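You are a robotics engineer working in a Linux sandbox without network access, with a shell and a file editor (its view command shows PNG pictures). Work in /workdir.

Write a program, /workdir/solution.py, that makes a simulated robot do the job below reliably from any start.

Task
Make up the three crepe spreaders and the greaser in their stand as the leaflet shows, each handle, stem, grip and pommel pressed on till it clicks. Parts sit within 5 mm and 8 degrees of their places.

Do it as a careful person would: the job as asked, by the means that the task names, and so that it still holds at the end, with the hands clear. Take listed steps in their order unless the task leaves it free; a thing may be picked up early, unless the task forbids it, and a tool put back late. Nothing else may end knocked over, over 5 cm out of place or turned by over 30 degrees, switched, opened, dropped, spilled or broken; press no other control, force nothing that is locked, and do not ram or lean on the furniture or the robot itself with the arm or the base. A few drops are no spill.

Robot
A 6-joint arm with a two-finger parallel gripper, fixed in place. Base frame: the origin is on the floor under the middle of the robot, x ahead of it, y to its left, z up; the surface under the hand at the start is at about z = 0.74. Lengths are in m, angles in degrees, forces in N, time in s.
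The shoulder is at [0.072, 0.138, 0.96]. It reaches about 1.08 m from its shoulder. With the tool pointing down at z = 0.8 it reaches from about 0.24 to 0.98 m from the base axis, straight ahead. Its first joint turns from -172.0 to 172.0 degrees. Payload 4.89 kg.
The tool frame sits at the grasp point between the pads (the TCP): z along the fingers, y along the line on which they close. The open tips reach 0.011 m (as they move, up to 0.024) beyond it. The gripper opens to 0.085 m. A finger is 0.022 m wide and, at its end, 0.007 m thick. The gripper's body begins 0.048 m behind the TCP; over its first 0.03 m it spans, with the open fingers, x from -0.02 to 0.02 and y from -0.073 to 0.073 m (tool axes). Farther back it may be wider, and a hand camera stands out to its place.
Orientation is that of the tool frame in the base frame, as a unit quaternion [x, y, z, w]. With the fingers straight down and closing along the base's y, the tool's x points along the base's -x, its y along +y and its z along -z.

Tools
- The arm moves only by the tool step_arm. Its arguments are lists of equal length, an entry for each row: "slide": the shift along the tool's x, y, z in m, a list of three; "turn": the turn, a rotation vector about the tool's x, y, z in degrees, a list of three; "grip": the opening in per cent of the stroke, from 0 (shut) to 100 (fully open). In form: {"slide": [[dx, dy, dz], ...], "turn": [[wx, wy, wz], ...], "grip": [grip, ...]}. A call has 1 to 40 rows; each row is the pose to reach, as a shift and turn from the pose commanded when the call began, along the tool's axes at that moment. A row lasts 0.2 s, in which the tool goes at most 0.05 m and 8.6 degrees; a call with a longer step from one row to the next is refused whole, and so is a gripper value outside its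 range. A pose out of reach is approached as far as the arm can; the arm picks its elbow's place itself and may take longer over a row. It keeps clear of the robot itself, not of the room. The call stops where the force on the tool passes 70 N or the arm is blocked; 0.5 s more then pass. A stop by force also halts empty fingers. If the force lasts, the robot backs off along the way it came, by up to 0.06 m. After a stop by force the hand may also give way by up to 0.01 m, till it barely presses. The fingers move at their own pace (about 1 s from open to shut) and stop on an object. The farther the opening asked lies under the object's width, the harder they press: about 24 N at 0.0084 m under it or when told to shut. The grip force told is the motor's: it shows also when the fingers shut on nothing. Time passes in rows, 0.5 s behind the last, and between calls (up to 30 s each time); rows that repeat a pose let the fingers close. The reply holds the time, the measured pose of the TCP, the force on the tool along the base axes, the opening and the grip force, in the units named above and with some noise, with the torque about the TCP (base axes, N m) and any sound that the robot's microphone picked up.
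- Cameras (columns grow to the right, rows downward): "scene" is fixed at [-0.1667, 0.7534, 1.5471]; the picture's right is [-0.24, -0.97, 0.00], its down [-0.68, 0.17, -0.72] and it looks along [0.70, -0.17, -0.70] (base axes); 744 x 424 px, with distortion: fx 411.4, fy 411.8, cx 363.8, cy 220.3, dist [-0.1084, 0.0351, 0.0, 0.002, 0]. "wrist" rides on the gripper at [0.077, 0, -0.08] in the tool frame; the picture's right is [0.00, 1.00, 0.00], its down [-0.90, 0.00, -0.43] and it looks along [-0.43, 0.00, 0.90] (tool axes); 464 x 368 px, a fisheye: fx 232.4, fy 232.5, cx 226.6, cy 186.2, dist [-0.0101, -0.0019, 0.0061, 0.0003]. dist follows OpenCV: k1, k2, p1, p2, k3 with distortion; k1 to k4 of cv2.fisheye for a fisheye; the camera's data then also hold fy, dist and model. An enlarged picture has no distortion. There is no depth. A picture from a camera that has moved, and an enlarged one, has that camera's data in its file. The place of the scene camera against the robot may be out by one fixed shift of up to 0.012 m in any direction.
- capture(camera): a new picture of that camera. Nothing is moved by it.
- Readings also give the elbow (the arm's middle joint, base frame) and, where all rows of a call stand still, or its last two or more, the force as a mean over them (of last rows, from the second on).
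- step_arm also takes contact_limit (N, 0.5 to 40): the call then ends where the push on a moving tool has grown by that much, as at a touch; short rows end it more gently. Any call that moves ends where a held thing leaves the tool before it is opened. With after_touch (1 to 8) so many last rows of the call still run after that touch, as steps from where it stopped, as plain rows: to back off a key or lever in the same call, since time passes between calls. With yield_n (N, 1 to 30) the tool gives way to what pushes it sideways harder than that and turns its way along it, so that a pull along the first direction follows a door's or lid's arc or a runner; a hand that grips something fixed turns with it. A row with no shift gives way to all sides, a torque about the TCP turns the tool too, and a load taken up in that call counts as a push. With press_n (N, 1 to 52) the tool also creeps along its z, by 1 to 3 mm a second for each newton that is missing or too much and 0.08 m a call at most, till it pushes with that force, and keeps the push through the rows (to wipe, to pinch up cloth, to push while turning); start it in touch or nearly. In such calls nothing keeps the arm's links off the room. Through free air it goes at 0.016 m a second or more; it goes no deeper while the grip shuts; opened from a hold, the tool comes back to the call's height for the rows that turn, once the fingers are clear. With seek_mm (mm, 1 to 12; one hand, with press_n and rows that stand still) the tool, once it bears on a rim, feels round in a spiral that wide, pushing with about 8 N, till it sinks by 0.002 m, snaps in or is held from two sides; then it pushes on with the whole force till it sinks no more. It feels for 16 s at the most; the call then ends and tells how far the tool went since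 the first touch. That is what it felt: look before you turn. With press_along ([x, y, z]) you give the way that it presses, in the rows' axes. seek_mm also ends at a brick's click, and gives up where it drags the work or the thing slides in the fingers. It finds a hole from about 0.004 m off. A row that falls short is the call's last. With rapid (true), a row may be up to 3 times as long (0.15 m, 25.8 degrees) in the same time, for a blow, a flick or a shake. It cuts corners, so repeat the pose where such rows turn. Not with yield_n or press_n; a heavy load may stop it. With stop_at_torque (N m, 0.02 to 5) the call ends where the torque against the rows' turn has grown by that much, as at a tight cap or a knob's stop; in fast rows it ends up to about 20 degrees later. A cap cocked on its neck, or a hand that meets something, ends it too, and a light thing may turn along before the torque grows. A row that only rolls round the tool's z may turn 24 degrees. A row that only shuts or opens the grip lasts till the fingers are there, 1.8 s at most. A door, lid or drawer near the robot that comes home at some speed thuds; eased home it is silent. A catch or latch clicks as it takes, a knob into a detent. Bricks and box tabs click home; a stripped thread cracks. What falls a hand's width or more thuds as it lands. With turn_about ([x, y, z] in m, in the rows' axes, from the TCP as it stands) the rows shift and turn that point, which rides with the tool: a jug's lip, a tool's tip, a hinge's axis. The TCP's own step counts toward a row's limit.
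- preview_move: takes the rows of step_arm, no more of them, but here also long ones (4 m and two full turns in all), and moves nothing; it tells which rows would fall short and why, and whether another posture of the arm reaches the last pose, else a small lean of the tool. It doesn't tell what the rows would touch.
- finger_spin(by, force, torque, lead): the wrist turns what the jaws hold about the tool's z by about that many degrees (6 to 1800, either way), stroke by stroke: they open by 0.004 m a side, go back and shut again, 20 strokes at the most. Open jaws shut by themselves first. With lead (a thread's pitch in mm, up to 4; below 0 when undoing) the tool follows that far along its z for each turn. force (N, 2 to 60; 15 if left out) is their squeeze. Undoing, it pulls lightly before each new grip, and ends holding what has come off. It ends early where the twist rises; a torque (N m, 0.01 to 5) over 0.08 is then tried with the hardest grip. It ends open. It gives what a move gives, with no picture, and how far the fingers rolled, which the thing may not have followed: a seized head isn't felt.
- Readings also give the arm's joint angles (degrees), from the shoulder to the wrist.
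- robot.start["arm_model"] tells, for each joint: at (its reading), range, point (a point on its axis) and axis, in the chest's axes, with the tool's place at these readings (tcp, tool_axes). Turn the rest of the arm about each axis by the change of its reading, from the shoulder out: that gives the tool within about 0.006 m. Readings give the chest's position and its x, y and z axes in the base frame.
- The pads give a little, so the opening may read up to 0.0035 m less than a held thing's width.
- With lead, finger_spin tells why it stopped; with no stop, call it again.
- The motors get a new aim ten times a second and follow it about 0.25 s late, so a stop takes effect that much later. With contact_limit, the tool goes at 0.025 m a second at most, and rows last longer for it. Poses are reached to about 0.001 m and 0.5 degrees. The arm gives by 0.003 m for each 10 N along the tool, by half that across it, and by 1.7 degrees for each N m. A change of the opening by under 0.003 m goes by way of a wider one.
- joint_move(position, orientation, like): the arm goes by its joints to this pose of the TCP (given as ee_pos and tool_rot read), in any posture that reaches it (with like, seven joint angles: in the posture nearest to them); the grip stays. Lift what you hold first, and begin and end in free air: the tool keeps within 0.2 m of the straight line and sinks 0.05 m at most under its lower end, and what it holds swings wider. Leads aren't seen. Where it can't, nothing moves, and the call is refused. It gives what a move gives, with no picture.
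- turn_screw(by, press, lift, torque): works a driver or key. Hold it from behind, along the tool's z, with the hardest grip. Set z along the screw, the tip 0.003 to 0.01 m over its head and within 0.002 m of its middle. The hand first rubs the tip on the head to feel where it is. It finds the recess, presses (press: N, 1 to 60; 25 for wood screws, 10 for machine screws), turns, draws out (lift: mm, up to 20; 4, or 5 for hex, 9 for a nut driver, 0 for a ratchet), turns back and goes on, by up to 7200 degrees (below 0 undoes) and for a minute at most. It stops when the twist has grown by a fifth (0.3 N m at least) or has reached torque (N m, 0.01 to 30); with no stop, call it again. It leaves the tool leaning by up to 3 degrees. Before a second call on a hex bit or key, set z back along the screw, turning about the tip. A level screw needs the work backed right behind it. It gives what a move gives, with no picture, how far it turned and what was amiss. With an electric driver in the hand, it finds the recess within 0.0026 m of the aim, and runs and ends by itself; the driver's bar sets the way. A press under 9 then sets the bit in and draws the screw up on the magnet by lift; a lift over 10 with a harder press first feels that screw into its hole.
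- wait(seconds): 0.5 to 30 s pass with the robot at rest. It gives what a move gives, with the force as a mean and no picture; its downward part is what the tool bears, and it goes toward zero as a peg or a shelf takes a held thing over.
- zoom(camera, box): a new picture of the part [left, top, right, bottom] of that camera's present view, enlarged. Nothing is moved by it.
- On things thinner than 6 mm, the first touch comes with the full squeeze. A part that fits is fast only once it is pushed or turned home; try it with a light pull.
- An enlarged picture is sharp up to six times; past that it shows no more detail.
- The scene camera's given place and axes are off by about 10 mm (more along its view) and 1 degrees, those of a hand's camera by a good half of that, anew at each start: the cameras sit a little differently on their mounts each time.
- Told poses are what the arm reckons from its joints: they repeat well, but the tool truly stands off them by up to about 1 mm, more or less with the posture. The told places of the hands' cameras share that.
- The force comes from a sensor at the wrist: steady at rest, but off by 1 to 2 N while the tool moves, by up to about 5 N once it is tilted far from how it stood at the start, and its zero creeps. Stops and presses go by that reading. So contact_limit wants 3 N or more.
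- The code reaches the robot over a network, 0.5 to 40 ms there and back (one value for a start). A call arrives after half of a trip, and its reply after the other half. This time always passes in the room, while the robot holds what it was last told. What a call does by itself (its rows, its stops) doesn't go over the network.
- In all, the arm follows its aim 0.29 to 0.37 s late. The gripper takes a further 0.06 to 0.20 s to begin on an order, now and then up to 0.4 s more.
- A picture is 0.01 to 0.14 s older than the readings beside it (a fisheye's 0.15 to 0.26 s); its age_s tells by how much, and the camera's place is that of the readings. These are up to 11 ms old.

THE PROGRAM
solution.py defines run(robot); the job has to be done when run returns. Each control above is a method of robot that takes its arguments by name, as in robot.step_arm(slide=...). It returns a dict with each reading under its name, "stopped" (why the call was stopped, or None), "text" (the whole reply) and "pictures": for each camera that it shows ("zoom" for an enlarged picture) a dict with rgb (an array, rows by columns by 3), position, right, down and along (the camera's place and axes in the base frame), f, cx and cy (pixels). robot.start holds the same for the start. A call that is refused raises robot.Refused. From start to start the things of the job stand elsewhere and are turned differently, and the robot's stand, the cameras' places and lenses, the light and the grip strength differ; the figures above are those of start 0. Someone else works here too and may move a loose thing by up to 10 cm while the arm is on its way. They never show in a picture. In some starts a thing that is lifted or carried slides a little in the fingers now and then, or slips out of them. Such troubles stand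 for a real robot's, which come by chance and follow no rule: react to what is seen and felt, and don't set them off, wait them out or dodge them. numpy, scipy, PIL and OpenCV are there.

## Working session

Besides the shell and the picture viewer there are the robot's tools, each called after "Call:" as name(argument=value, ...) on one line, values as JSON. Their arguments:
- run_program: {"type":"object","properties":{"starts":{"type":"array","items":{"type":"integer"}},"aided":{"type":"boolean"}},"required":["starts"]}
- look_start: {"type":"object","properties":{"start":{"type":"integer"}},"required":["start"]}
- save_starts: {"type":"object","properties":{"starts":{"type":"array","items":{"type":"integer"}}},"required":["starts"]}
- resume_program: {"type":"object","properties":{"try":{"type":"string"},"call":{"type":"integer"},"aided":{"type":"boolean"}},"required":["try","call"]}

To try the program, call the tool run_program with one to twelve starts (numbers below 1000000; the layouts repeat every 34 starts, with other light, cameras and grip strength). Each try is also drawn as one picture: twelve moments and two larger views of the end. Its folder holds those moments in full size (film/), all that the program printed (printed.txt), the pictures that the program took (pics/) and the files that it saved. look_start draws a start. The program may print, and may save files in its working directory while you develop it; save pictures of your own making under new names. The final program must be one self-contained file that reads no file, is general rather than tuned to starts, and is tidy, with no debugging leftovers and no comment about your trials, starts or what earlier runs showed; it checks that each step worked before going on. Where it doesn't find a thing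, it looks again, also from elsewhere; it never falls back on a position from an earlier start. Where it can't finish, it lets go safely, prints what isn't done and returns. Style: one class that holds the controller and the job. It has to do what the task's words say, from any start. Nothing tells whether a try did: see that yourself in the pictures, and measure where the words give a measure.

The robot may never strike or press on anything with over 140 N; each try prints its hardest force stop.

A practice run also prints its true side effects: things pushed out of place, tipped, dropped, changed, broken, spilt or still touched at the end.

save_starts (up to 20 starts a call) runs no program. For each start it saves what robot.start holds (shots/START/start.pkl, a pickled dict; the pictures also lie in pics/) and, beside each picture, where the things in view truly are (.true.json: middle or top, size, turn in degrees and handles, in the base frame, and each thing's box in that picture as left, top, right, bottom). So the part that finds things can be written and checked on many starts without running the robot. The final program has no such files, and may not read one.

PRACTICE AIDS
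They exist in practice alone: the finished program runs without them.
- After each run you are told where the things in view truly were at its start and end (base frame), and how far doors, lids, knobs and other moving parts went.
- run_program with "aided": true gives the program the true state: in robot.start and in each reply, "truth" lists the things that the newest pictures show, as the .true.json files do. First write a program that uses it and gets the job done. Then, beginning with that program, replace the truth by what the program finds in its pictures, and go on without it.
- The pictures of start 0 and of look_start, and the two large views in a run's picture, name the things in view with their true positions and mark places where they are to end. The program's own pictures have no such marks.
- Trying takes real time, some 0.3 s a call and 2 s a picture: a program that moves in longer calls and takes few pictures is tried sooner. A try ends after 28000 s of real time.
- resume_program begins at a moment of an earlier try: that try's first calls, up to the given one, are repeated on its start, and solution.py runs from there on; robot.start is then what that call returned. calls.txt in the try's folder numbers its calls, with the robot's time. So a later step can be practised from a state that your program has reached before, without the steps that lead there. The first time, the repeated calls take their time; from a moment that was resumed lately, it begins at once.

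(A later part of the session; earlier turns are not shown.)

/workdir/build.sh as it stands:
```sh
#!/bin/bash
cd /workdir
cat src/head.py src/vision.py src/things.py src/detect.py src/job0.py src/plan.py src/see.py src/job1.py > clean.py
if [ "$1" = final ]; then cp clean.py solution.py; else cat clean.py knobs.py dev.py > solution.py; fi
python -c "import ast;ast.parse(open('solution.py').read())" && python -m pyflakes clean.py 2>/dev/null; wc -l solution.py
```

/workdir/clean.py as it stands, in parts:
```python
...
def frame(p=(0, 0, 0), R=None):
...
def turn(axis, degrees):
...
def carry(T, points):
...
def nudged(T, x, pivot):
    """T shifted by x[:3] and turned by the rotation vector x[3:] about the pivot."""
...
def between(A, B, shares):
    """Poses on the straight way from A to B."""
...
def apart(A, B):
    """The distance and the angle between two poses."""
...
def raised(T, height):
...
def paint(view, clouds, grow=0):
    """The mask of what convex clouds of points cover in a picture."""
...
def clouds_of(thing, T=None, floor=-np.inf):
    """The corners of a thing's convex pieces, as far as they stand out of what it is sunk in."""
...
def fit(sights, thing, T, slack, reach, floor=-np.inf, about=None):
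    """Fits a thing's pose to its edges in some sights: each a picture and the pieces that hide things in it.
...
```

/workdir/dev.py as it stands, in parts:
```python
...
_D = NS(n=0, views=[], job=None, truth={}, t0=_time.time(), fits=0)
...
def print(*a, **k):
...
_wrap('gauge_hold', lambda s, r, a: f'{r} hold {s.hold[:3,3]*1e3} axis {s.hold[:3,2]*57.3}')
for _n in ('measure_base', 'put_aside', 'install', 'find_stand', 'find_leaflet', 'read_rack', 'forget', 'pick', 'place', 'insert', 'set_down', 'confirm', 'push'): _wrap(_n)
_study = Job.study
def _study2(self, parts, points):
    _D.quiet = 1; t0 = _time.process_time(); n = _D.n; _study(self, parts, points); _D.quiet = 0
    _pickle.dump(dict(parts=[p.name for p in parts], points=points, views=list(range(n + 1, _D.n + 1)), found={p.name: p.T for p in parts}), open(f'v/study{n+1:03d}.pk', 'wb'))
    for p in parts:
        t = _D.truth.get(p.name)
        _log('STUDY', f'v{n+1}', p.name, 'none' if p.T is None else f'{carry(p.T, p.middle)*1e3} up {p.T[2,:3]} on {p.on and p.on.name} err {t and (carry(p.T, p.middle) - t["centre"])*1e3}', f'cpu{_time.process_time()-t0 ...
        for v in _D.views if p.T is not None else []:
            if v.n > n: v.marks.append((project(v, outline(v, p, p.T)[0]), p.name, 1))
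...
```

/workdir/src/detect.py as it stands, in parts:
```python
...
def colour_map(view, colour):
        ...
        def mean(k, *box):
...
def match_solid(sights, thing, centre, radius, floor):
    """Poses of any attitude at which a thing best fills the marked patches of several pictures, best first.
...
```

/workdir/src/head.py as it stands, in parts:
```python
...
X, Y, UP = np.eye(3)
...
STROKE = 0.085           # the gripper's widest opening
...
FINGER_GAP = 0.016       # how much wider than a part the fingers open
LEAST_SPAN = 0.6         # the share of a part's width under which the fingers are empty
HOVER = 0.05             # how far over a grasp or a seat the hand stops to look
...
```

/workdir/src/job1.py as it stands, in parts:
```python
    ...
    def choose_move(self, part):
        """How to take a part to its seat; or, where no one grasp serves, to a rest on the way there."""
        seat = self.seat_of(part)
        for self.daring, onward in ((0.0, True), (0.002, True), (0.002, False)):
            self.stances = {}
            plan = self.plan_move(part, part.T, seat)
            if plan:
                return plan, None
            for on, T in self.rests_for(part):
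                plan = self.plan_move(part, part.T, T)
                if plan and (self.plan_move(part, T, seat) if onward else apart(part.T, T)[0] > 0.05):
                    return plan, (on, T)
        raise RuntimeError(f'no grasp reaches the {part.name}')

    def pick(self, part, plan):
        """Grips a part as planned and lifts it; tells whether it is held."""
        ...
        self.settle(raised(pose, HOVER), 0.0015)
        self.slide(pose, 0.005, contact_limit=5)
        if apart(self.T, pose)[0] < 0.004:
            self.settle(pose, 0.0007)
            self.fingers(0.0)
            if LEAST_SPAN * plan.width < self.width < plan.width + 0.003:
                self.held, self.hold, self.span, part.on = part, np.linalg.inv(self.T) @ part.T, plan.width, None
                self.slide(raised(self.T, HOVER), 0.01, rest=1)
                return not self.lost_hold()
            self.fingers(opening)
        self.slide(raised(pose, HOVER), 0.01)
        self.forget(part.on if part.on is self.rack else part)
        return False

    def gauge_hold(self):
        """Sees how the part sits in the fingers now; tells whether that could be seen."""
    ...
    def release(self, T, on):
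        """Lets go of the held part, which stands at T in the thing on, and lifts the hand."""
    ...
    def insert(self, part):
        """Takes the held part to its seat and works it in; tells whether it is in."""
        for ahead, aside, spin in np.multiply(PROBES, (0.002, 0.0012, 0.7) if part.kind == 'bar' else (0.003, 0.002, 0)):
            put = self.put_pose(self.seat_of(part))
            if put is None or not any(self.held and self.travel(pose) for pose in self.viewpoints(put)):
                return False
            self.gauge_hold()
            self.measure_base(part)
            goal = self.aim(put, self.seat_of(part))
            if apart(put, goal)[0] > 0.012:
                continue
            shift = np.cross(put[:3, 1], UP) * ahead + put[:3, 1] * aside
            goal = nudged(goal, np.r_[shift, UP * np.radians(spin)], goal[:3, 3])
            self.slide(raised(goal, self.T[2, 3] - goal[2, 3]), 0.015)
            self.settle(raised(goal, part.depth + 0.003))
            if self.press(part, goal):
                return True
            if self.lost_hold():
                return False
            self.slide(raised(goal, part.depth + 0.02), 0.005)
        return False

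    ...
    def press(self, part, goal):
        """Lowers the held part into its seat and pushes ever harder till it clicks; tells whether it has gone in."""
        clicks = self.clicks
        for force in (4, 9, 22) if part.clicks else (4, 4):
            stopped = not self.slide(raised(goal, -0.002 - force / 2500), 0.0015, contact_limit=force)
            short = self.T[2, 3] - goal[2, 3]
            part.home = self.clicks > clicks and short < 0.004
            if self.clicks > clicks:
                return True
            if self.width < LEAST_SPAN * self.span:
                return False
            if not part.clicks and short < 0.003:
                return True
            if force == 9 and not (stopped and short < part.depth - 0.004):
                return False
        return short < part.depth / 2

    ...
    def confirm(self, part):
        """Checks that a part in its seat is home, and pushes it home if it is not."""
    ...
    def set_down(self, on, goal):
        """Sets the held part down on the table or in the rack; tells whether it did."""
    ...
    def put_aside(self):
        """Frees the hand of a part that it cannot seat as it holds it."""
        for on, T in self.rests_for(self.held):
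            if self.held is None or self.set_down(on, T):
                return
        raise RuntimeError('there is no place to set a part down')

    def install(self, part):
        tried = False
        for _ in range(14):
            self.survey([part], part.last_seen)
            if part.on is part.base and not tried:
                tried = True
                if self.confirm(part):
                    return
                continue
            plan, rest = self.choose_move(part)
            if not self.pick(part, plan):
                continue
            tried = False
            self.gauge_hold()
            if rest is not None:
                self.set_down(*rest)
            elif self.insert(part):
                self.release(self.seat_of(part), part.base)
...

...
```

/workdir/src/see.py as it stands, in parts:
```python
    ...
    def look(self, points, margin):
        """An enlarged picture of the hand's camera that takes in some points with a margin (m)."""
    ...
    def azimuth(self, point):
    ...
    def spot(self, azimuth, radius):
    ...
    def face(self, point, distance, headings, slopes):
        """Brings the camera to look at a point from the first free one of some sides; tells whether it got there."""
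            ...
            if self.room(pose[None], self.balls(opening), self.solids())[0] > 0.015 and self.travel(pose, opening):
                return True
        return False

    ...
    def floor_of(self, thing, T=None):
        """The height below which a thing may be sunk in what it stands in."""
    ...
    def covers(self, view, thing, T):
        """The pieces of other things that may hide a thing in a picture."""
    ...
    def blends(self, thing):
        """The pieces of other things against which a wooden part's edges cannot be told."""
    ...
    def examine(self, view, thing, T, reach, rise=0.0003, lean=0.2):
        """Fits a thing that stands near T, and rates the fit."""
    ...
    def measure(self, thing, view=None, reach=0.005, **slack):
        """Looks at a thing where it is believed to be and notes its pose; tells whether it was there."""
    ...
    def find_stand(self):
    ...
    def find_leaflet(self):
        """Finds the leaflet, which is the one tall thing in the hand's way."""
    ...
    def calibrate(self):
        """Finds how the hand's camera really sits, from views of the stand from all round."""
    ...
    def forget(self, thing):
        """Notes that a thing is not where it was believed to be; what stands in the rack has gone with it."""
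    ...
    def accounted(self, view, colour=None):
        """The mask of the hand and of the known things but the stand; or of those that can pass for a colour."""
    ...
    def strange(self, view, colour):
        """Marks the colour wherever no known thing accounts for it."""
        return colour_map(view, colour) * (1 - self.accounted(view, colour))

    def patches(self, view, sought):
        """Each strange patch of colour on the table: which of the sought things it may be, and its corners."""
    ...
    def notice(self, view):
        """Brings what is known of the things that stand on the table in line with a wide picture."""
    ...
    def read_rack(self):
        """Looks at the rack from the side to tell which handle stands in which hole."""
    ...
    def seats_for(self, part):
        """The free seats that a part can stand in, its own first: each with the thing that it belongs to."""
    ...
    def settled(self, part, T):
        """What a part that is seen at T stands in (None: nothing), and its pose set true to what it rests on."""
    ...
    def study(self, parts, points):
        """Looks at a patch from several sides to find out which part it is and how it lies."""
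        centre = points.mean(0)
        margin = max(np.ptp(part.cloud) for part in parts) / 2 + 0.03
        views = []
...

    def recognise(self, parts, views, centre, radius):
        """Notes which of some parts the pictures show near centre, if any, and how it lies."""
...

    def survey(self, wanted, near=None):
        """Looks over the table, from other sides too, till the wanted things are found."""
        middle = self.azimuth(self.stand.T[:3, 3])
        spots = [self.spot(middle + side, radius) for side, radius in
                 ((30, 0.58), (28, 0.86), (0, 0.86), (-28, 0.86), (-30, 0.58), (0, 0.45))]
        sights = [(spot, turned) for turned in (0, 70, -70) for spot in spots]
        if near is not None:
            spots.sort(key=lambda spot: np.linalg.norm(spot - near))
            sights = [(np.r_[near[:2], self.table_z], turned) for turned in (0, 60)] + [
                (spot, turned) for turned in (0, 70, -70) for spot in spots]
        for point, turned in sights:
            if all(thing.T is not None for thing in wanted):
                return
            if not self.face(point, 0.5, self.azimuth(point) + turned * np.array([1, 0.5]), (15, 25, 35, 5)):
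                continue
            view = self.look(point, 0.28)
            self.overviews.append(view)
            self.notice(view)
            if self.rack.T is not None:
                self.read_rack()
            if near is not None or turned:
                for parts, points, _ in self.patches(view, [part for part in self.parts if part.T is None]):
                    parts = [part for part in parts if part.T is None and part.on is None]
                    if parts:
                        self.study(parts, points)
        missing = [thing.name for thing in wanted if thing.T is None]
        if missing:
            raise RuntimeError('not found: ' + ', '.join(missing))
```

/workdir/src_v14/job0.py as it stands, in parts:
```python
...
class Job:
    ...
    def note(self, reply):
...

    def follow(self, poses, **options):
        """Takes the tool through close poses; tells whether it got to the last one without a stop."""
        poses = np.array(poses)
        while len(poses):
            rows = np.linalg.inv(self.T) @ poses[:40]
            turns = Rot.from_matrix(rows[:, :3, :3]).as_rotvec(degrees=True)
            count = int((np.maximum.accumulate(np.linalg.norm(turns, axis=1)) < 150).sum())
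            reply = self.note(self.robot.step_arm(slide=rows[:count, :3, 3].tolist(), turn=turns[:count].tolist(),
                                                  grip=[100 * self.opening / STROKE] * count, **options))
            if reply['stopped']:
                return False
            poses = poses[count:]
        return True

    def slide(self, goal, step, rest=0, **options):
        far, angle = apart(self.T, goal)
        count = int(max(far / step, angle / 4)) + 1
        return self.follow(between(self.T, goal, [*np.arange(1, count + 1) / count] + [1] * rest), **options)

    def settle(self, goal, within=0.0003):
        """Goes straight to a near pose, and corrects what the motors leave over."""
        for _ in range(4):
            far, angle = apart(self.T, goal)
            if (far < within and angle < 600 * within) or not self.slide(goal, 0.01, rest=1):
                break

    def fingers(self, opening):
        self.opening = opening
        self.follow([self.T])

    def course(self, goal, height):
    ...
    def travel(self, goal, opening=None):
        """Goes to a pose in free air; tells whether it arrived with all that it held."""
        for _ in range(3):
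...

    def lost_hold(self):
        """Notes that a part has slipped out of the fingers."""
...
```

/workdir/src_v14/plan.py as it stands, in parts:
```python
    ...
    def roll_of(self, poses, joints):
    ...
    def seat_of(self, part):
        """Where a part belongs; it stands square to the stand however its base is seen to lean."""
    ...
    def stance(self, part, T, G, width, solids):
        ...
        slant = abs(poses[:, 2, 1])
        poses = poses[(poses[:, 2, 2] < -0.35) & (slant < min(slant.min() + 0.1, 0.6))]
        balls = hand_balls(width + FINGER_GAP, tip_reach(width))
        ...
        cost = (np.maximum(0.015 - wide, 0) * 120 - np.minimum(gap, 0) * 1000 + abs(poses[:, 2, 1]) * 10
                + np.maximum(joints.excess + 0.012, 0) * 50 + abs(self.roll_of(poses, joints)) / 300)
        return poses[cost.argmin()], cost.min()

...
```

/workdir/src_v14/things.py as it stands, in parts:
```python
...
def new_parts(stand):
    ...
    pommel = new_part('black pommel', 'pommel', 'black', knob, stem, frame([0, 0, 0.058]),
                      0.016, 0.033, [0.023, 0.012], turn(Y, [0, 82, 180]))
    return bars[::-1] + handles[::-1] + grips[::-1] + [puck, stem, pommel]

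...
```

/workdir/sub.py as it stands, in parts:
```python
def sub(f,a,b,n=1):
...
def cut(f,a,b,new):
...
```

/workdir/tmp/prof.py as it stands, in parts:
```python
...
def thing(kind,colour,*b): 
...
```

View /workdir/tmp/st0.jpg

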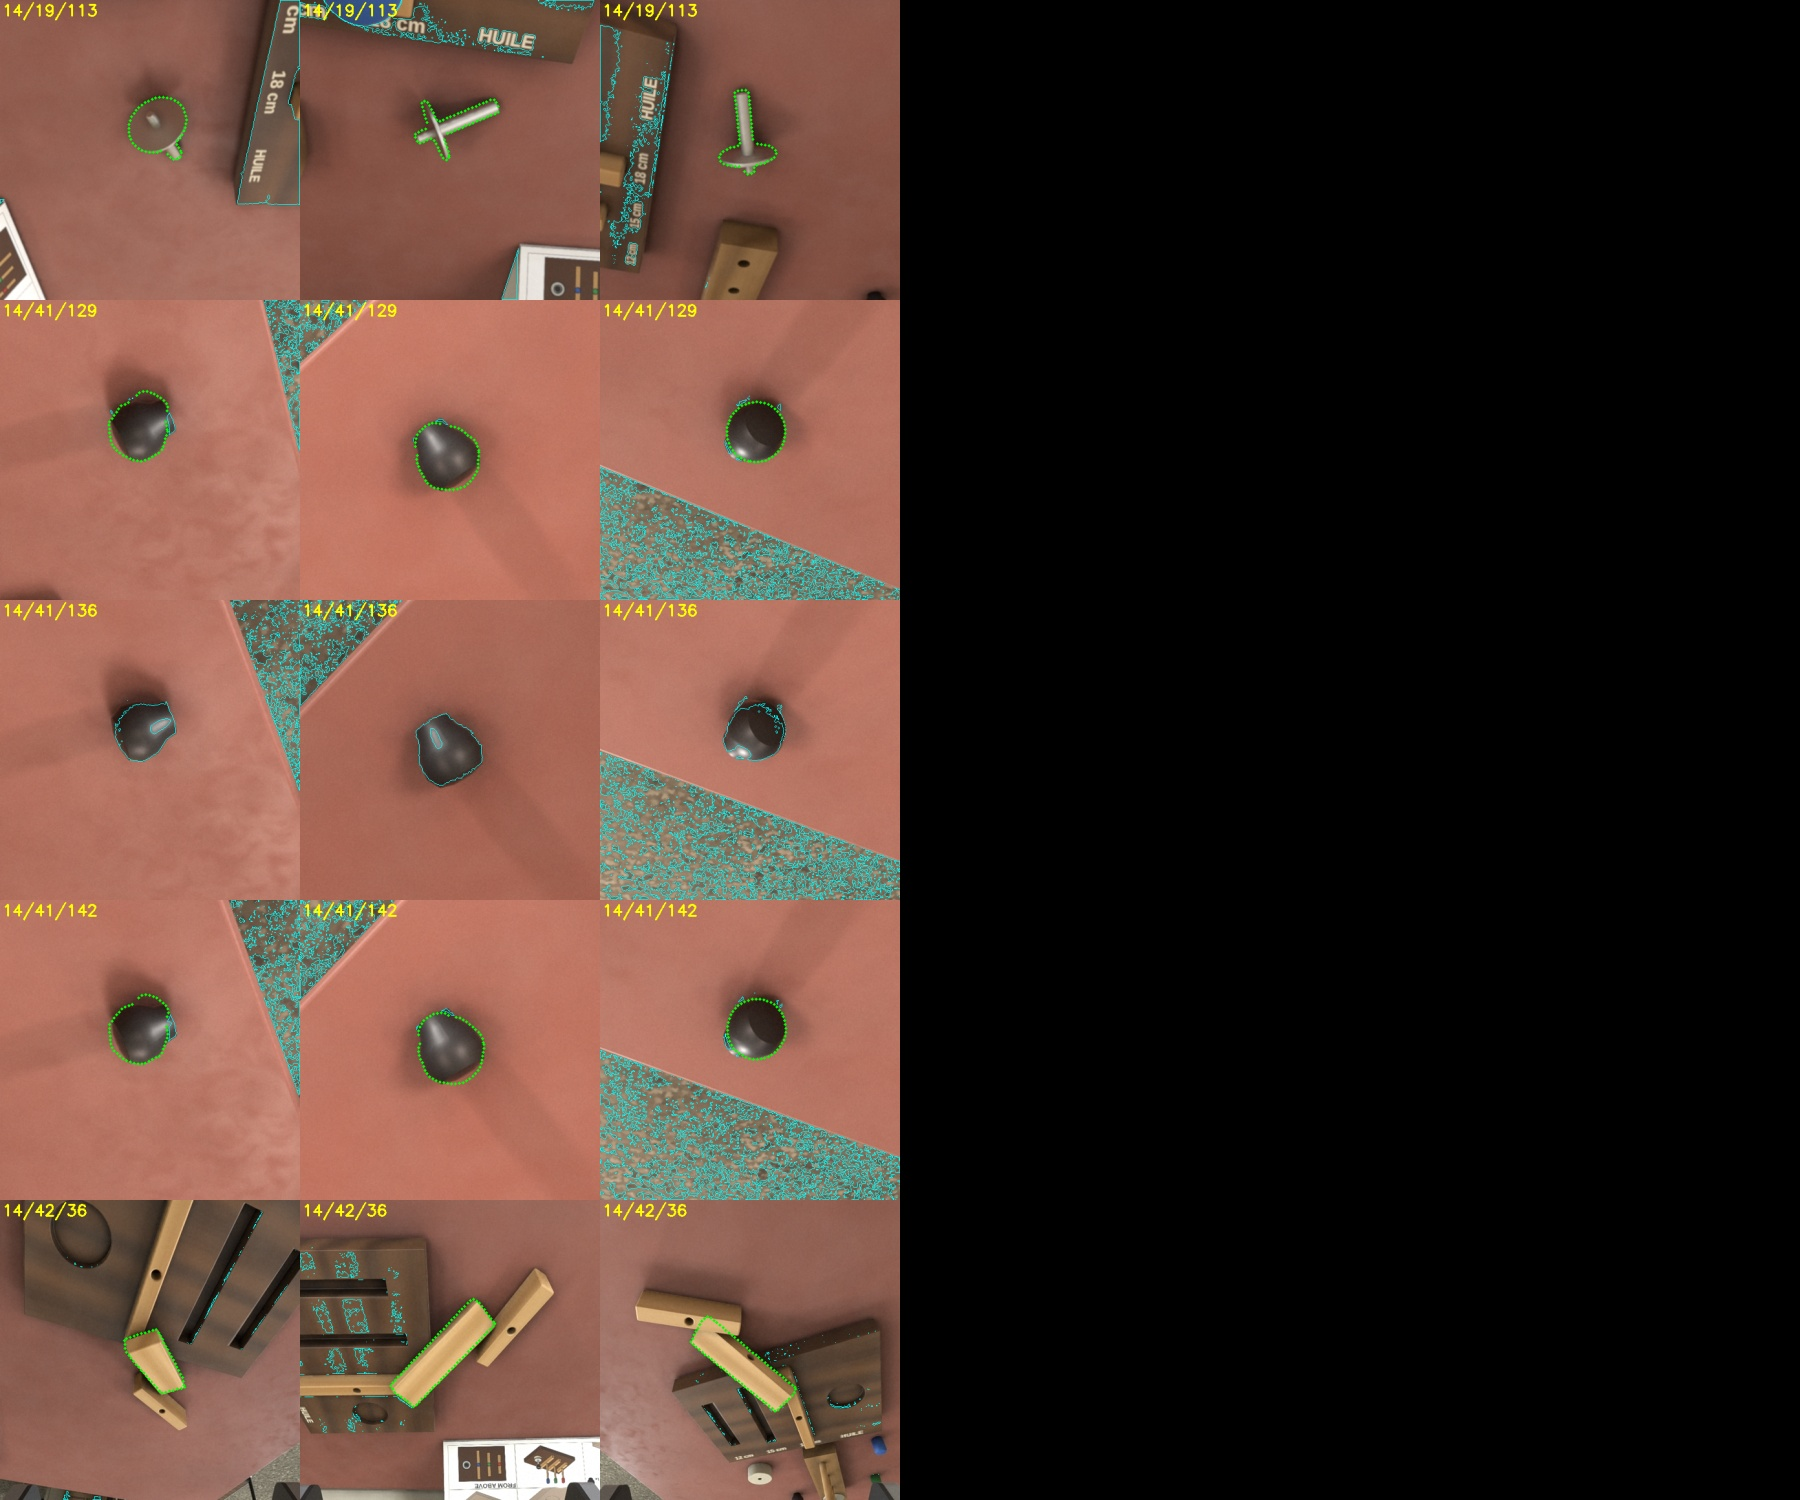

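```bash
cd /workdir && python - <<'E'
exec(open('sub.py').read())
sub('src/things.py',"turn(Y, [0, 82, 180])","turn(Y, [0, 68, 180])")
cut('src/see.py','    def recognise(self','    def survey','''    def likely_poses(self, part, views, centre, radius):
        """Poses that a part near centre may have: as its patches suggest, at rest in the same place, or in a seat."""
        sights = [(view, self.strange(view, part.colour), self.accounted(view)) for view in views]
        matches = match_solid(sights, part, centre, radius, self.table_z)
        poses = matches + [T @ nudged(np.eye(4), np.r_[0, 0, 0, np.pi * X], part.middle) for T in matches]
        middle = carry(matches[0], part.middle)
        for R in part.rests if part.round else []:
            for heading in (0,) if abs(R[2, 2]) > 0.99 else range(0, 360, 30):
                poses.append(frame(middle - turn(UP, heading) @ R @ part.middle, turn(UP, heading) @ R))
        return poses + [raised(T, rise) for _, T in self.seats_for(part) for rise in (0, 0.005)
                        if np.linalg.norm((T[:3, 3] - centre)[:2]) < radius + 0.04]

    def recognise(self, parts, views, centre, radius):
        """Notes which of some parts the pictures show near centre, if any, and how it lies."""
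        results = []
        for part in parts:
            for T in self.likely_poses(part, views, centre, radius):
                part.on = self.settled(part, T)[0]
                T = fit([(view, self.covers(view, part, T) + self.blends(part)) for view in views], part, T,
                        [0.005] * 3 + [15] * 3, 0.004, self.floor_of(part, T)).T
                part.on, T = self.settled(part, T)
                looks = [self.examine(view, part, T, 0.0015) for view in views]
                share, fill, hole = np.average([(look.share, look.fill, look.hole) for look in looks], 0,
                                               [look.count + 1e-6 for look in looks])
                if share > 0.45 and fill > 0.4 and sum(look.count for look in looks) > 100:
                    results.append((share + fill + hole / 2 + 4 * np.ptp(part.cloud), part, part.on, T))
                part.on = None
        if results:
            _, part, part.on, part.T = max(results, key=lambda result: result[0])

''')
E
./build.sh; python tmp/st.py -v start41/v/study129; python tmp/st.py start41 start19 start38/v/study080 start38/v/study094
```

```text
1776 solution.py
14 41 129 3 black pommel near 0.00 err [ 0.28 -0.83 -0.26] up [0.94 0.   0.35] lean 70 on None true tilt 68 3.9s
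      [537.4   46.51 756.57] [ 0.09  0.   -1.  ] None [0.45 0.8  0.  ] ['0.52/94/0.79', '0.33/82/0.85', '0.49/93/0.77']
      [538.42  47.95 754.78] [ 0.61  0.   -0.79] None [0.41 0.78 0.  ] ['0.26/99/0.71', '0.28/104/0.79', '0.70/94/0.83']
      [536.22  48.78 758.32] [ 0.57 -0.    0.82] None [0.35 0.77 0.  ] ['0.39/88/0.77', '0.39/97/0.83', '0.26/99/0.70']
      [536.23  47.96 750.84] [ 0.35 -0.    0.94] None [0.46 0.79 0.  ] ['0.36/97/0.71', '0.47/97/0.86', '0.55/91/0.82']
      [536.59  47.32 752.09] [ 0.52 -0.    0.85] None [0.51 0.78 0.  ] ['0.34/98/0.69', '0.53/102/0.83', '0.66/95/0.81']
      [536.86  46.77 758.79] [ 0.36  0.   -0.93] None [0.4  0.76 0.  ] ['0.30/77/0.76', '0.27/83/0.81', '0.59/98/0.73']
      [537.26  47.86 751.49] [0.36 0.   0.93] None [0.53 0.77 0.  ] ['0.35/96/0.69', '0.56/94/0.80', '0.68/95/0.82']
      [534.25  49.51 754.71] [0.92 0.   0.38] None [0.43 0.74 0.  ] ['0.38/99/0.70', '0.35/105/0.77', '0.55/99/0.75']
      [535.32  47.15 754.73] [ 0.94 -0.    0.35] None [0.87 0.83 0.  ] ['0.90/100/0.80', '0.90/107/0.87', '0.82/93/0.80']
      [535.28  47.17 754.74] [0.94 0.   0.35] None [0.87 0.83 0.  ] ['0.90/99/0.80', '0.90/107/0.87', '0.82/93/0.80']
      [537.94  46.01 755.58] [ 0.89 -0.    0.46] None [0.46 0.73 0.  ] ['0.35/102/0.70', '0.42/107/0.71', '0.65/79/0.81']
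      [537.01  44.42 752.33] [ 0.83 -0.    0.56] None [0.35 0.74 0.  ] ['0.24/100/0.63', '0.30/105/0.78', '0.56/78/0.82']
      [537.46  47.56 755.  ] [0.91 0.   0.41] None [0.43 0.77 0.  ] ['0.40/100/0.78', '0.48/105/0.79', '0.42/98/0.75']
      [536.27  48.36 755.  ] [ 0.91 -0.    0.41] None [0.41 0.77 0.  ] ['0.39/98/0.78', '0.50/105/0.80', '0.33/97/0.75']
      [538.07  47.8  755.95] [ 0.87 -0.    0.49] None [0.33 0.77 0.  ] ['0.29/99/0.74', '0.33/105/0.80', '0.37/100/0.78']
      [536.6   48.39 757.33] [0.77 0.   0.64] None [0.37 0.79 0.  ] ['0.39/93/0.77', '0.35/104/0.82', '0.38/99/0.78']
      [535.54  47.97 755.62] [ 0.89 -0.    0.46] None [0.38 0.77 0.  ] ['0.47/83/0.79', '0.34/106/0.79', '0.34/98/0.72']
      [535.34  49.65 754.76] [ 0.94 -0.    0.34] None [0.39 0.79 0.  ] ['0.43/90/0.79', '0.39/107/0.79', '0.33/99/0.78']
      [536.33  44.45 754.96] [0.97 0.   0.25] None [0.32 0.68 0.  ] ['0.30/97/0.60', '0.36/107/0.67', '0.30/99/0.76']
      [537.29  46.41 755.55] [ 0. -0. -1.] None [0.41 0.8  0.  ] ['0.43/96/0.76', '0.27/88/0.86', '0.53/93/0.77']
14 19 35 3 long bar near 0.01 err [ 0.42 -0.27  0.1 ] up [0. 0. 1.] lean 0 on stand true tilt 0 1.9s
14 19 50 3 short bar near 0.00 err [ 0.67 -0.59 -0.72] up [0. 0. 1.] lean 0 on None true tilt 0 1.8s
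14 19 93 3 felt puck near 0.00 err [-0.21 -1.07 -0.72] up [0. 0. 1.] lean 0 on None true tilt 0 2.7s
14 19 107 3 greaser stem near 0.21 none true tilt 110 4.1s
14 19 110 3 greaser stem near 0.24 none true tilt 110 3.2s
14 19 113 3 greaser stem near 0.01 err [ 0.93 -0.01 -0.49] up [ 0.94 -0.   -0.35] lean 111 on None true tilt 110 4.3s
14 38 80 3 felt puck near 0.00 err [-0.75  0.8  -0.6 ] up [ 0. -0.  1.] lean 0 on None true tilt 0 2.8s
14 38 94 3 greaser stem near 0.34 none true tilt 0 3.6s
14 41 37 3 long bar near 0.01 err [0.24 0.12 0.51] up [0. 0. 1.] lean 0 on stand true tilt 0 1.8s
14 41 56 3 short bar near 0.01 err [ 0.57  0.39 -0.8 ] up [0. 0. 1.] lean 0 on None true tilt 0 1.6s
14 41 98 3 red grip near 0.00 err [ 0.62 -0.14 -1.05] up [0. 0. 1.] lean 0 on None true tilt 0 3.2s
14 41 110 3 felt puck near 0.00 err [ 0.41 -0.24 -0.8 ] up [ 0. -0.  1.] lean 0 on None true tilt 0 3.0s
14 41 129 3 black pommel near 0.00 err [ 0.28 -0.83 -0.26] up [0.94 0.   0.35] lean 70 on None true tilt 68 4.2s
14 41 136 3 black pommel near 0.00 err [-0.03 -0.2  -0.23] up [0.94 0.   0.34] lean 70 on None true tilt 68 4.1s
14 41 142 3 black pommel near 0.00 err [ 0.19  0.05 -0.35] up [0.93 0.   0.38] lean 68 on None true tilt 68 4.3s
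```

```bash
cd /workdir && python - <<'E'
exec(open('sub.py').read())
sub('src/see.py',"range(0, 360, 30):\n                poses.append","range(0, 360, 20):\n                poses.append")
# ---- moving
cut('src/job0.py','    def follow(self','    def slide','''    def follow(self, poses, **options):
        """Takes the tool through close poses; tells whether it got to the last one without a stop."""
        steps = []
        for a, b in zip([self.T, *poses], poses):
            far, angle = apart(a, b)
            count = int(max(far / 0.048, angle / 8.3)) + 1
            steps += between(a, b, np.arange(1, count + 1) / count)
        while steps:
            rows = np.linalg.inv(self.T) @ steps[:40]
            turns = Rot.from_matrix(rows[:, :3, :3]).as_rotvec(degrees=True)
            count = int((np.maximum.accumulate(np.linalg.norm(turns, axis=1)) < 150).sum())
            reply = self.note(self.robot.step_arm(slide=rows[:count, :3, 3].tolist(), turn=turns[:count].tolist(),
                                                  grip=[100 * self.opening / STROKE] * count, **options))
            self.check_hold()
            if reply['stopped'] or (steps[count:] and apart(self.T, steps[count - 1])[0] > 0.01):
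                return False
            steps = steps[count:]
            steps = [self.T] * bool(steps) and between(self.T, steps[0], [0.5]) + steps
        return True

    def check_hold(self):
        """Breaks off what is being done if the part has slipped out of the fingers."""
        part = self.held
        if part is not None and self.width < LEAST_SPAN * self.span:
            part.last_seen = carry(self.T @ self.hold, part.middle)
            part.doubts += 2
            part.T = self.held = None
            raise InterruptedError(f'The {part.name} slipped out of the fingers.')

''')
sub('src/job0.py','''            if reply['stopped'] or (steps[count:] and apart(self.T, steps[count - 1])[0] > 0.01):
                return False
            steps = steps[count:]
            steps = [self.T] * bool(steps) and between(self.T, steps[0], [0.5]) + steps
        return True
''','''            if reply['stopped']:
                return False
            poses = steps[count:]
        return True
''')
sub('src/job0.py','''        steps = []
        for a, b in zip([self.T, *poses], poses):
            far, angle = apart(a, b)
            count = int(max(far / 0.048, angle / 8.3)) + 1
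            steps += between(a, b, np.arange(1, count + 1) / count)
        while steps:
''','''        while len(poses):
            steps = []
            for a, b in zip([self.T, *poses], poses):
                far, angle = apart(a, b)
                count = int(max(far / 0.046, angle / 7.8)) + 1
                steps += between(a, b, np.arange(1, count + 1) / count)
''')
cut('src/job0.py','    def lost_hold','    # ---','')
sub('src/job0.py','''            if self.lost_hold():
                return False
''','')
sub('src/job0.py','Goes to a pose in free air; tells whether it arrived with all that it held.','Goes to a pose in free air; tells whether it arrived.')
sub('src/plan.py','(slant < min(slant.min() + 0.1, 0.6))','(slant < min(slant.min() + 0.1, 0.75))')
sub('src/plan.py','''+ np.maximum(joints.excess + 0.012, 0) * 50 + abs(self.roll_of(poses, joints)) / 300)''','''+ np.maximum(joints.excess + 0.012, 0) * 50 + abs(self.roll_of(poses, joints)) / 300
                + np.maximum(poses[:, 2, 2] + 0.7, 0) * 12)''')
# ---- job
sub('src/job1.py','''                return not self.lost_hold()
''','''                return True
''')
sub('src/job1.py','''any(self.held and self.travel(pose) for''','''any(self.travel(pose) for''')
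sub('src/job1.py','''            if self.lost_hold():
                return False
            self.slide(raised(goal, part.depth + 0.02)''','''            self.slide(raised(goal, part.depth + 0.02)''')
sub('src/job1.py','''            if self.width < LEAST_SPAN * self.span:
                return False
''','')
sub('src/job1.py','''        if self.lost_hold():
            return False
''','')
sub('src/job1.py','''            if self.held is None or self.set_down(on, T):''','''            if self.set_down(on, T):''')
sub('src/job1.py','''        """How to take a part to its seat; or, where no one grasp serves, to a rest on the way there."""''','''        """How to take a part to its seat; or, where no one grasp serves, to a rest on the way there; or None."""''')
sub('src/job1.py','((0.0, True), (0.002, True), (0.002, False))','((0.0, True), (0.002, True), (0.002, False), (0.006, False))')
sub('src/job1.py','''        raise RuntimeError(f'no grasp reaches the {part.name}')
''','''        return None, None
''')
cut('src/job1.py','    def install(self',None,'''    def fetch(self, part):
        """Picks a part up and takes it to its seat, or to a rest from which it can be seated."""
        plan, rest = self.choose_move(part)
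        if plan is None:
            self.forget(part)
        elif self.pick(part, plan):
            self.gauge_hold()
            if rest is not None:
                self.set_down(*rest)
            elif self.insert(part):
                self.release(self.seat_of(part), part.base)
            if self.held is not None:
                self.put_aside()

    def install(self, part):
        """Brings a part home, whatever happens to it on the way."""
        for _ in range(12):
            try:
                self.search(part)
                if part.on is not part.base or not self.confirm(part):
                    self.search(part)
                    self.fetch(part)
                if part.on is part.base and (part.home and not part.clicks or self.confirm(part)):
                    return
            except InterruptedError as slip:
                print(slip)
        raise RuntimeError(f'the {part.name} would not go into its place')

    # ------------------------------------------------------------ the job

    def explore(self):
        self.find_stand()
        self.find_leaflet()
        self.unexplored[0][1][2] = 0.2
        self.calibrate()
        self.survey(self.things)
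        self.unexplored = []

    def review(self):
        """Looks over the work from several sides, and forgets the parts that are plainly not in their places."""
        centre = carry(self.stand.T, UP * 0.08)
        fills = {part.name: [] for part in self.parts}
        for turned in (70, -70, 0):
            if self.face(centre, 0.45, self.azimuth(centre) + turned + np.array([0, 20, -20]), (48, 36)):
                view = self.look([carry(part.T, part.middle) for part in self.parts], 0.04)
                self.measure(self.stand, view)
                for part in self.parts:
                    look = self.examine(view, part, part.T, 0.002)
                    fills[part.name] += [1.0 if look.good else look.fill] * (look.shown > 0.4)
        for part in self.parts[::-1]:
            if max(fills[part.name], default=1) < 0.15:
                self.forget(part)

    def withdraw(self):
        """Lowers and lets go of anything that is still held, and takes the hand well away from the work."""
        if self.held is not None:
            self.held = None
            self.slide(raised(self.T, self.table_z - self.T[2, 3]), 0.005, contact_limit=4)
            self.fingers(self.span + FINGER_GAP)
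            self.slide(raised(self.T, HOVER), 0.01)
        point = self.spot(self.azimuth(self.T[:3, 3]), 0.55)
        self.face(point, 0.55, [self.azimuth(point)], (15, 25))

    def run(self):
        try:
            self.explore()
            for _ in range(3):
                for part in self.parts:
                    if not part.home:
                        self.install(part)
                self.review()
                if all(part.home for part in self.parts):
                    break
        except (RuntimeError, self.robot.Refused) as trouble:
            print(f'Stopped: {trouble}.')
        self.withdraw()
        undone = [part.name for part in self.parts if not part.home]
        print('Not in place: ' + ', '.join(undone) + '.' if undone else 'The spreaders and the greaser are made up.')


def run(robot):
    Job(robot).run()
''')
# ---- search
cut('src/see.py','    def survey(self',None,'''    def survey(self, wanted, near=None):
        """Looks over the table, from other sides too, till the wanted things are found."""
        middle = self.azimuth(self.stand.T[:3, 3])
        spots = [self.spot(middle + side, radius) for side, radius in
                 ((30, 0.58), (28, 0.86), (0, 0.86), (-28, 0.86), (-30, 0.58), (0, 0.45))]
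        sights = []
        if near is not None:
            spots.sort(key=lambda spot: np.linalg.norm(spot - near))
            sights = [(np.r_[near[:2], self.table_z], turned) for turned in (0, 60)]
        for point, turned in sights + [(spot, turned) for turned in (0, 70, -70) for spot in spots]:
            if all(thing.T is not None for thing in wanted):
                return
            if not self.face(point, 0.5, self.azimuth(point) + turned * np.array([1, 0.5]), (15, 25, 35, 5)):
                continue
            view = self.look(point, 0.28)
            self.overviews.append(view)
            self.notice(view)
            if self.rack.T is not None:
                self.read_rack()
            lost = [part for part in self.parts if part.T is None and (near is not None or turned)]
            leads = sorted(self.patches(view, lost), key=lambda lead: np.linalg.norm(lead[1].mean(0) - point))
            for parts, points, _ in leads:
                self.study([part for part in parts if part.T is None and part.on is None], points)
        missing = [thing.name for thing in wanted if thing.T is None]
        if missing:
            raise RuntimeError('not found: ' + ', '.join(missing))

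    def search(self, part):
        """Finds a part again that has been lost: first where it was last seen, then everywhere."""
        if part.T is None and part.on is None and part.doubts > 1:
            self.study([part], np.r_[part.last_seen[:2], self.table_z + 0.04] + np.outer([-0.05, 0.05], [1, 1, 0]))
        self.survey([part], part.last_seen)

''')
sub('src/see.py','''        centre = points.mean(0)
        margin = max(''','''        if not parts:
            return
        centre = points.mean(0)
        margin = max(''')
sub('src/see.py','''        return colour_map(view, colour) * (1 - self.accounted(view, colour))
''','''        image = colour_map(view, colour)
        if colour == 'steel':
            # The stand's sheen passes for dull steel.
            image = np.where(paint(view, clouds_of(self.stand), 2), colour_map(view, 'pale'), image)
        return image * (1 - self.accounted(view, colour))
''')
E
sed -n '/def install/,/raise Runtime/p' src/job1.py
```

```text
    def install(self, part):
        tried = False
        for _ in range(14):
            self.survey([part], part.last_seen)
            if part.on is part.base and not tried:
                tried = True
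                if self.confirm(part):
                    return
                continue
            plan, rest = self.choose_move(part)
            if not self.pick(part, plan):
                continue
            tried = False
            self.gauge_hold()
            if rest is not None:
                self.set_down(*rest)
            elif self.insert(part):
                self.release(self.seat_of(part), part.base)
            if self.held is not None:
                self.put_aside()
        raise RuntimeError(f'the {part.name} would not go into its place')Traceback (most recent call last):
  File "<stdin>", line 57, in <module>
  File "<string>", line 4, in cut
ValueError: substring not found
```

```bash
cd /workdir && python - <<'E'
exec(open('sub.py').read())
cut('src/job0.py','    def lost_hold',None,'')
sub('src/job0.py','''            if self.lost_hold():
                return False
''','')
sub('src/job0.py','Goes to a pose in free air; tells whether it arrived with all that it held.','Goes to a pose in free air; tells whether it arrived.')
sub('src/plan.py','(slant < min(slant.min() + 0.1, 0.6))','(slant < min(slant.min() + 0.1, 0.75))')
sub('src/plan.py','''+ np.maximum(joints.excess + 0.012, 0) * 50 + abs(self.roll_of(poses, joints)) / 300)''','''+ np.maximum(joints.excess + 0.012, 0) * 50 + abs(self.roll_of(poses, joints)) / 300
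                + np.maximum(poses[:, 2, 2] + 0.7, 0) * 12)''')
# ---- job
sub('src/job1.py','''                return not self.lost_hold()
''','''                return True
''')
sub('src/job1.py','''any(self.held and self.travel(pose) for''','''any(self.travel(pose) for''')
sub('src/job1.py','''            if self.lost_hold():
                return False
            self.slide(raised(goal, part.depth + 0.02)''','''            self.slide(raised(goal, part.depth + 0.02)''')
sub('src/job1.py','''            if self.width < LEAST_SPAN * self.span:
                return False
''','')
sub('src/job1.py','''        if self.lost_hold():
            return False
''','')
sub('src/job1.py','''            if self.held is None or self.set_down(on, T):''','''            if self.set_down(on, T):''')
sub('src/job1.py','''        """How to take a part to its seat; or, where no one grasp serves, to a rest on the way there."""''','''        """How to take a part to its seat; or, where no one grasp serves, to a rest on the way there; or None."""''')
sub('src/job1.py','((0.0, True), (0.002, True), (0.002, False))','((0.0, True), (0.002, True), (0.002, False), (0.006, False))')
sub('src/job1.py','''        raise RuntimeError(f'no grasp reaches the {part.name}')
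''','''        return None, None
''')
cut('src/job1.py','    def install(self',None,'''    def fetch(self, part):
        """Picks a part up and takes it to its seat, or to a rest from which it can be seated."""
        plan, rest = self.choose_move(part)
        if plan is None:
            self.forget(part)
        elif self.pick(part, plan):
            self.gauge_hold()
            if rest is not None:
                self.set_down(*rest)
            elif self.insert(part):
                self.release(self.seat_of(part), part.base)
            if self.held is not None:
                self.put_aside()

    def install(self, part):
        """Brings a part home, whatever happens to it on the way."""
        for _ in range(14):
            try:
                self.search(part)
                if part.on is part.base and self.confirm(part):
                    return
                self.search(part)
                self.fetch(part)
            except InterruptedError as slip:
                print(slip)
        raise RuntimeError(f'the {part.name} would not go into its place')

    # ------------------------------------------------------------ the job

    def explore(self):
        self.find_stand()
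        self.find_leaflet()
        self.unexplored[0][1][2] = 0.2
        self.calibrate()
        self.survey(self.things)
        self.unexplored = []

    def review(self):
        """Looks over the work from several sides, and forgets the parts that are plainly not in their places."""
        centre = carry(self.stand.T, UP * 0.08)
        fills = {part.name: [] for part in self.parts}
        for turned in (70, -70, 0):
            if self.face(centre, 0.45, self.azimuth(centre) + turned + np.array([0, 20, -20]), (48, 36)):
                view = self.look([carry(part.T, part.middle) for part in self.parts], 0.04)
                self.measure(self.stand, view)
                for part in self.parts:
                    look = self.examine(view, part, part.T, 0.002)
                    fills[part.name] += [1.0 if look.good else look.fill] * (look.shown > 0.4)
        for part in self.parts[::-1]:
            if max(fills[part.name], default=1) < 0.15:
                self.forget(part)

    def withdraw(self):
        """Lowers and lets go of anything that is still held, and takes the hand well away from the work."""
        if self.held is not None:
            self.held = None
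            self.slide(raised(self.T, self.table_z - self.T[2, 3]), 0.005, contact_limit=4)
            self.fingers(self.span + FINGER_GAP)
            self.slide(raised(self.T, HOVER), 0.01)
        point = self.spot(self.azimuth(self.T[:3, 3]), 0.55)
        self.face(point, 0.55, [self.azimuth(point)], (15, 25))

    def run(self):
        try:
            self.explore()
            for _ in range(3):
                for part in self.parts:
                    if not part.home:
                        self.install(part)
                self.review()
                if all(part.home for part in self.parts):
                    break
        except (RuntimeError, self.robot.Refused) as trouble:
            print(f'Stopped: {trouble}.')
        self.withdraw()
        undone = [part.name for part in self.parts if not part.home]
        print('Not in place: ' + ', '.join(undone) + '.' if undone else 'The spreaders and the greaser are made up.')


def run(robot):
    Job(robot).run()
''')
# ---- search
cut('src/see.py','    def survey(self',None,'''    def survey(self, wanted, near=None):
        """Looks over the table, from other sides too, till the wanted things are found."""
        middle = self.azimuth(self.stand.T[:3, 3])
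        spots = [self.spot(middle + side, radius) for side, radius in
                 ((30, 0.58), (28, 0.86), (0, 0.86), (-28, 0.86), (-30, 0.58), (0, 0.45))]
        sights = []
        if near is not None:
            spots.sort(key=lambda spot: np.linalg.norm(spot - near))
            sights = [(np.r_[near[:2], self.table_z], turned) for turned in (0, 60)]
        for point, turned in sights + [(spot, turned) for turned in (0, 70, -70) for spot in spots]:
            if all(thing.T is not None for thing in wanted):
                return
            if not self.face(point, 0.5, self.azimuth(point) + turned * np.array([1, 0.5]), (15, 25, 35, 5)):
                continue
            view = self.look(point, 0.28)
            self.overviews.append(view)
            self.notice(view)
            if self.rack.T is not None:
                self.read_rack()
            lost = [part for part in self.parts if part.T is None and (near is not None or turned)]
            leads = sorted(self.patches(view, lost), key=lambda lead: np.linalg.norm(lead[1].mean(0) - point))
            for parts, points, _ in leads:
                self.study([part for part in parts if part.T is None and part.on is None], points)
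        missing = [thing.name for thing in wanted if thing.T is None]
        if missing:
            raise RuntimeError('not found: ' + ', '.join(missing))

    def search(self, part):
        """Finds a part again that has been lost: first where it was last seen, then everywhere."""
        if part.T is None and part.on is None and part.doubts > 1:
            self.study([part], np.r_[part.last_seen[:2], self.table_z + 0.04] + np.outer([-0.05, 0.05], [1, 1, 0]))
        self.survey([part], part.last_seen)

''')
sub('src/see.py','''        centre = points.mean(0)
        margin = max(''','''        if not parts:
            return
        centre = points.mean(0)
        margin = max(''')
sub('src/see.py','''        return colour_map(view, colour) * (1 - self.accounted(view, colour))
''','''        image = colour_map(view, colour)
        if colour == 'steel':
            # The stand's sheen passes for dull steel.
            image = np.where(paint(view, clouds_of(self.stand), 2), colour_map(view, 'pale'), image)
        return image * (1 - self.accounted(view, colour))
''')
sub('dev.py',"'confirm', 'push')","'confirm', 'push', 'review')")
sub('dev.py',"    _D.quiet = 1; t0","    if not parts: return\n    _D.quiet = 1; t0")
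E
sed -n '/def follow/,/def slide/p' src/job0.py; tail -20 src/job0.py; ./build.sh; grep -n lost_hold clean.py
```

```text
    def follow(self, poses, **options):
        """Takes the tool through close poses; tells whether it got to the last one without a stop."""
        while len(poses):
            steps = []
            for a, b in zip([self.T, *poses], poses):
                far, angle = apart(a, b)
                count = int(max(far / 0.046, angle / 7.8)) + 1
                steps += between(a, b, np.arange(1, count + 1) / count)
            rows = np.linalg.inv(self.T) @ steps[:40]
            turns = Rot.from_matrix(rows[:, :3, :3]).as_rotvec(degrees=True)
            count = int((np.maximum.accumulate(np.linalg.norm(turns, axis=1)) < 150).sum())
            reply = self.note(self.robot.step_arm(slide=rows[:count, :3, 3].tolist(), turn=turns[:count].tolist(),
                                                  grip=[100 * self.opening / STROKE] * count, **options))
            self.check_hold()
            if reply['stopped']:
                return False
            poses = steps[count:]
        return True

    def check_hold(self):
        """Breaks off what is being done if the part has slipped out of the fingers."""
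        part = self.held
        if part is not None and self.width < LEAST_SPAN * self.span:
            part.last_seen = carry(self.T @ self.hold, part.middle)
            part.doubts += 2
            part.T = self.held = None
            raise InterruptedError(f'The {part.name} slipped out of the fingers.')

    def slide(self, goal, step, rest=0, **options):
            spare = (gaps - needed).min()
            if spare > best[0] + 0.0005 and gaps.min() > min(*ends, 0.005) - 0.002:
                best = (spare, rows)
            if spare >= 0:
                break
        return best[1]

    def travel(self, goal, opening=None):
        """Goes to a pose in free air; tells whether it arrived."""
        for _ in range(3):
            rows = self.route(goal, opening)
            if rows is None:
                return False
            self.opening = self.opening if opening is None else opening
            self.follow(rows)
            far, angle = apart(self.T, goal)
            if far < 0.006 and angle < 2:
                return True
        return False

1814 solution.py
```

```bash
cd /workdir && cat > knobs.py <<'E'

PATIENCE, SEED, DROP_ROWS, SKIP = 600, 0, (3, 45), ()
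DROPS = dict(bar=0.3, handle=0.45, grip=0.4, puck=0.6, stem=0.7, pommel=0.7)
E
./build.sh
```

```text
1814 solution.py
```

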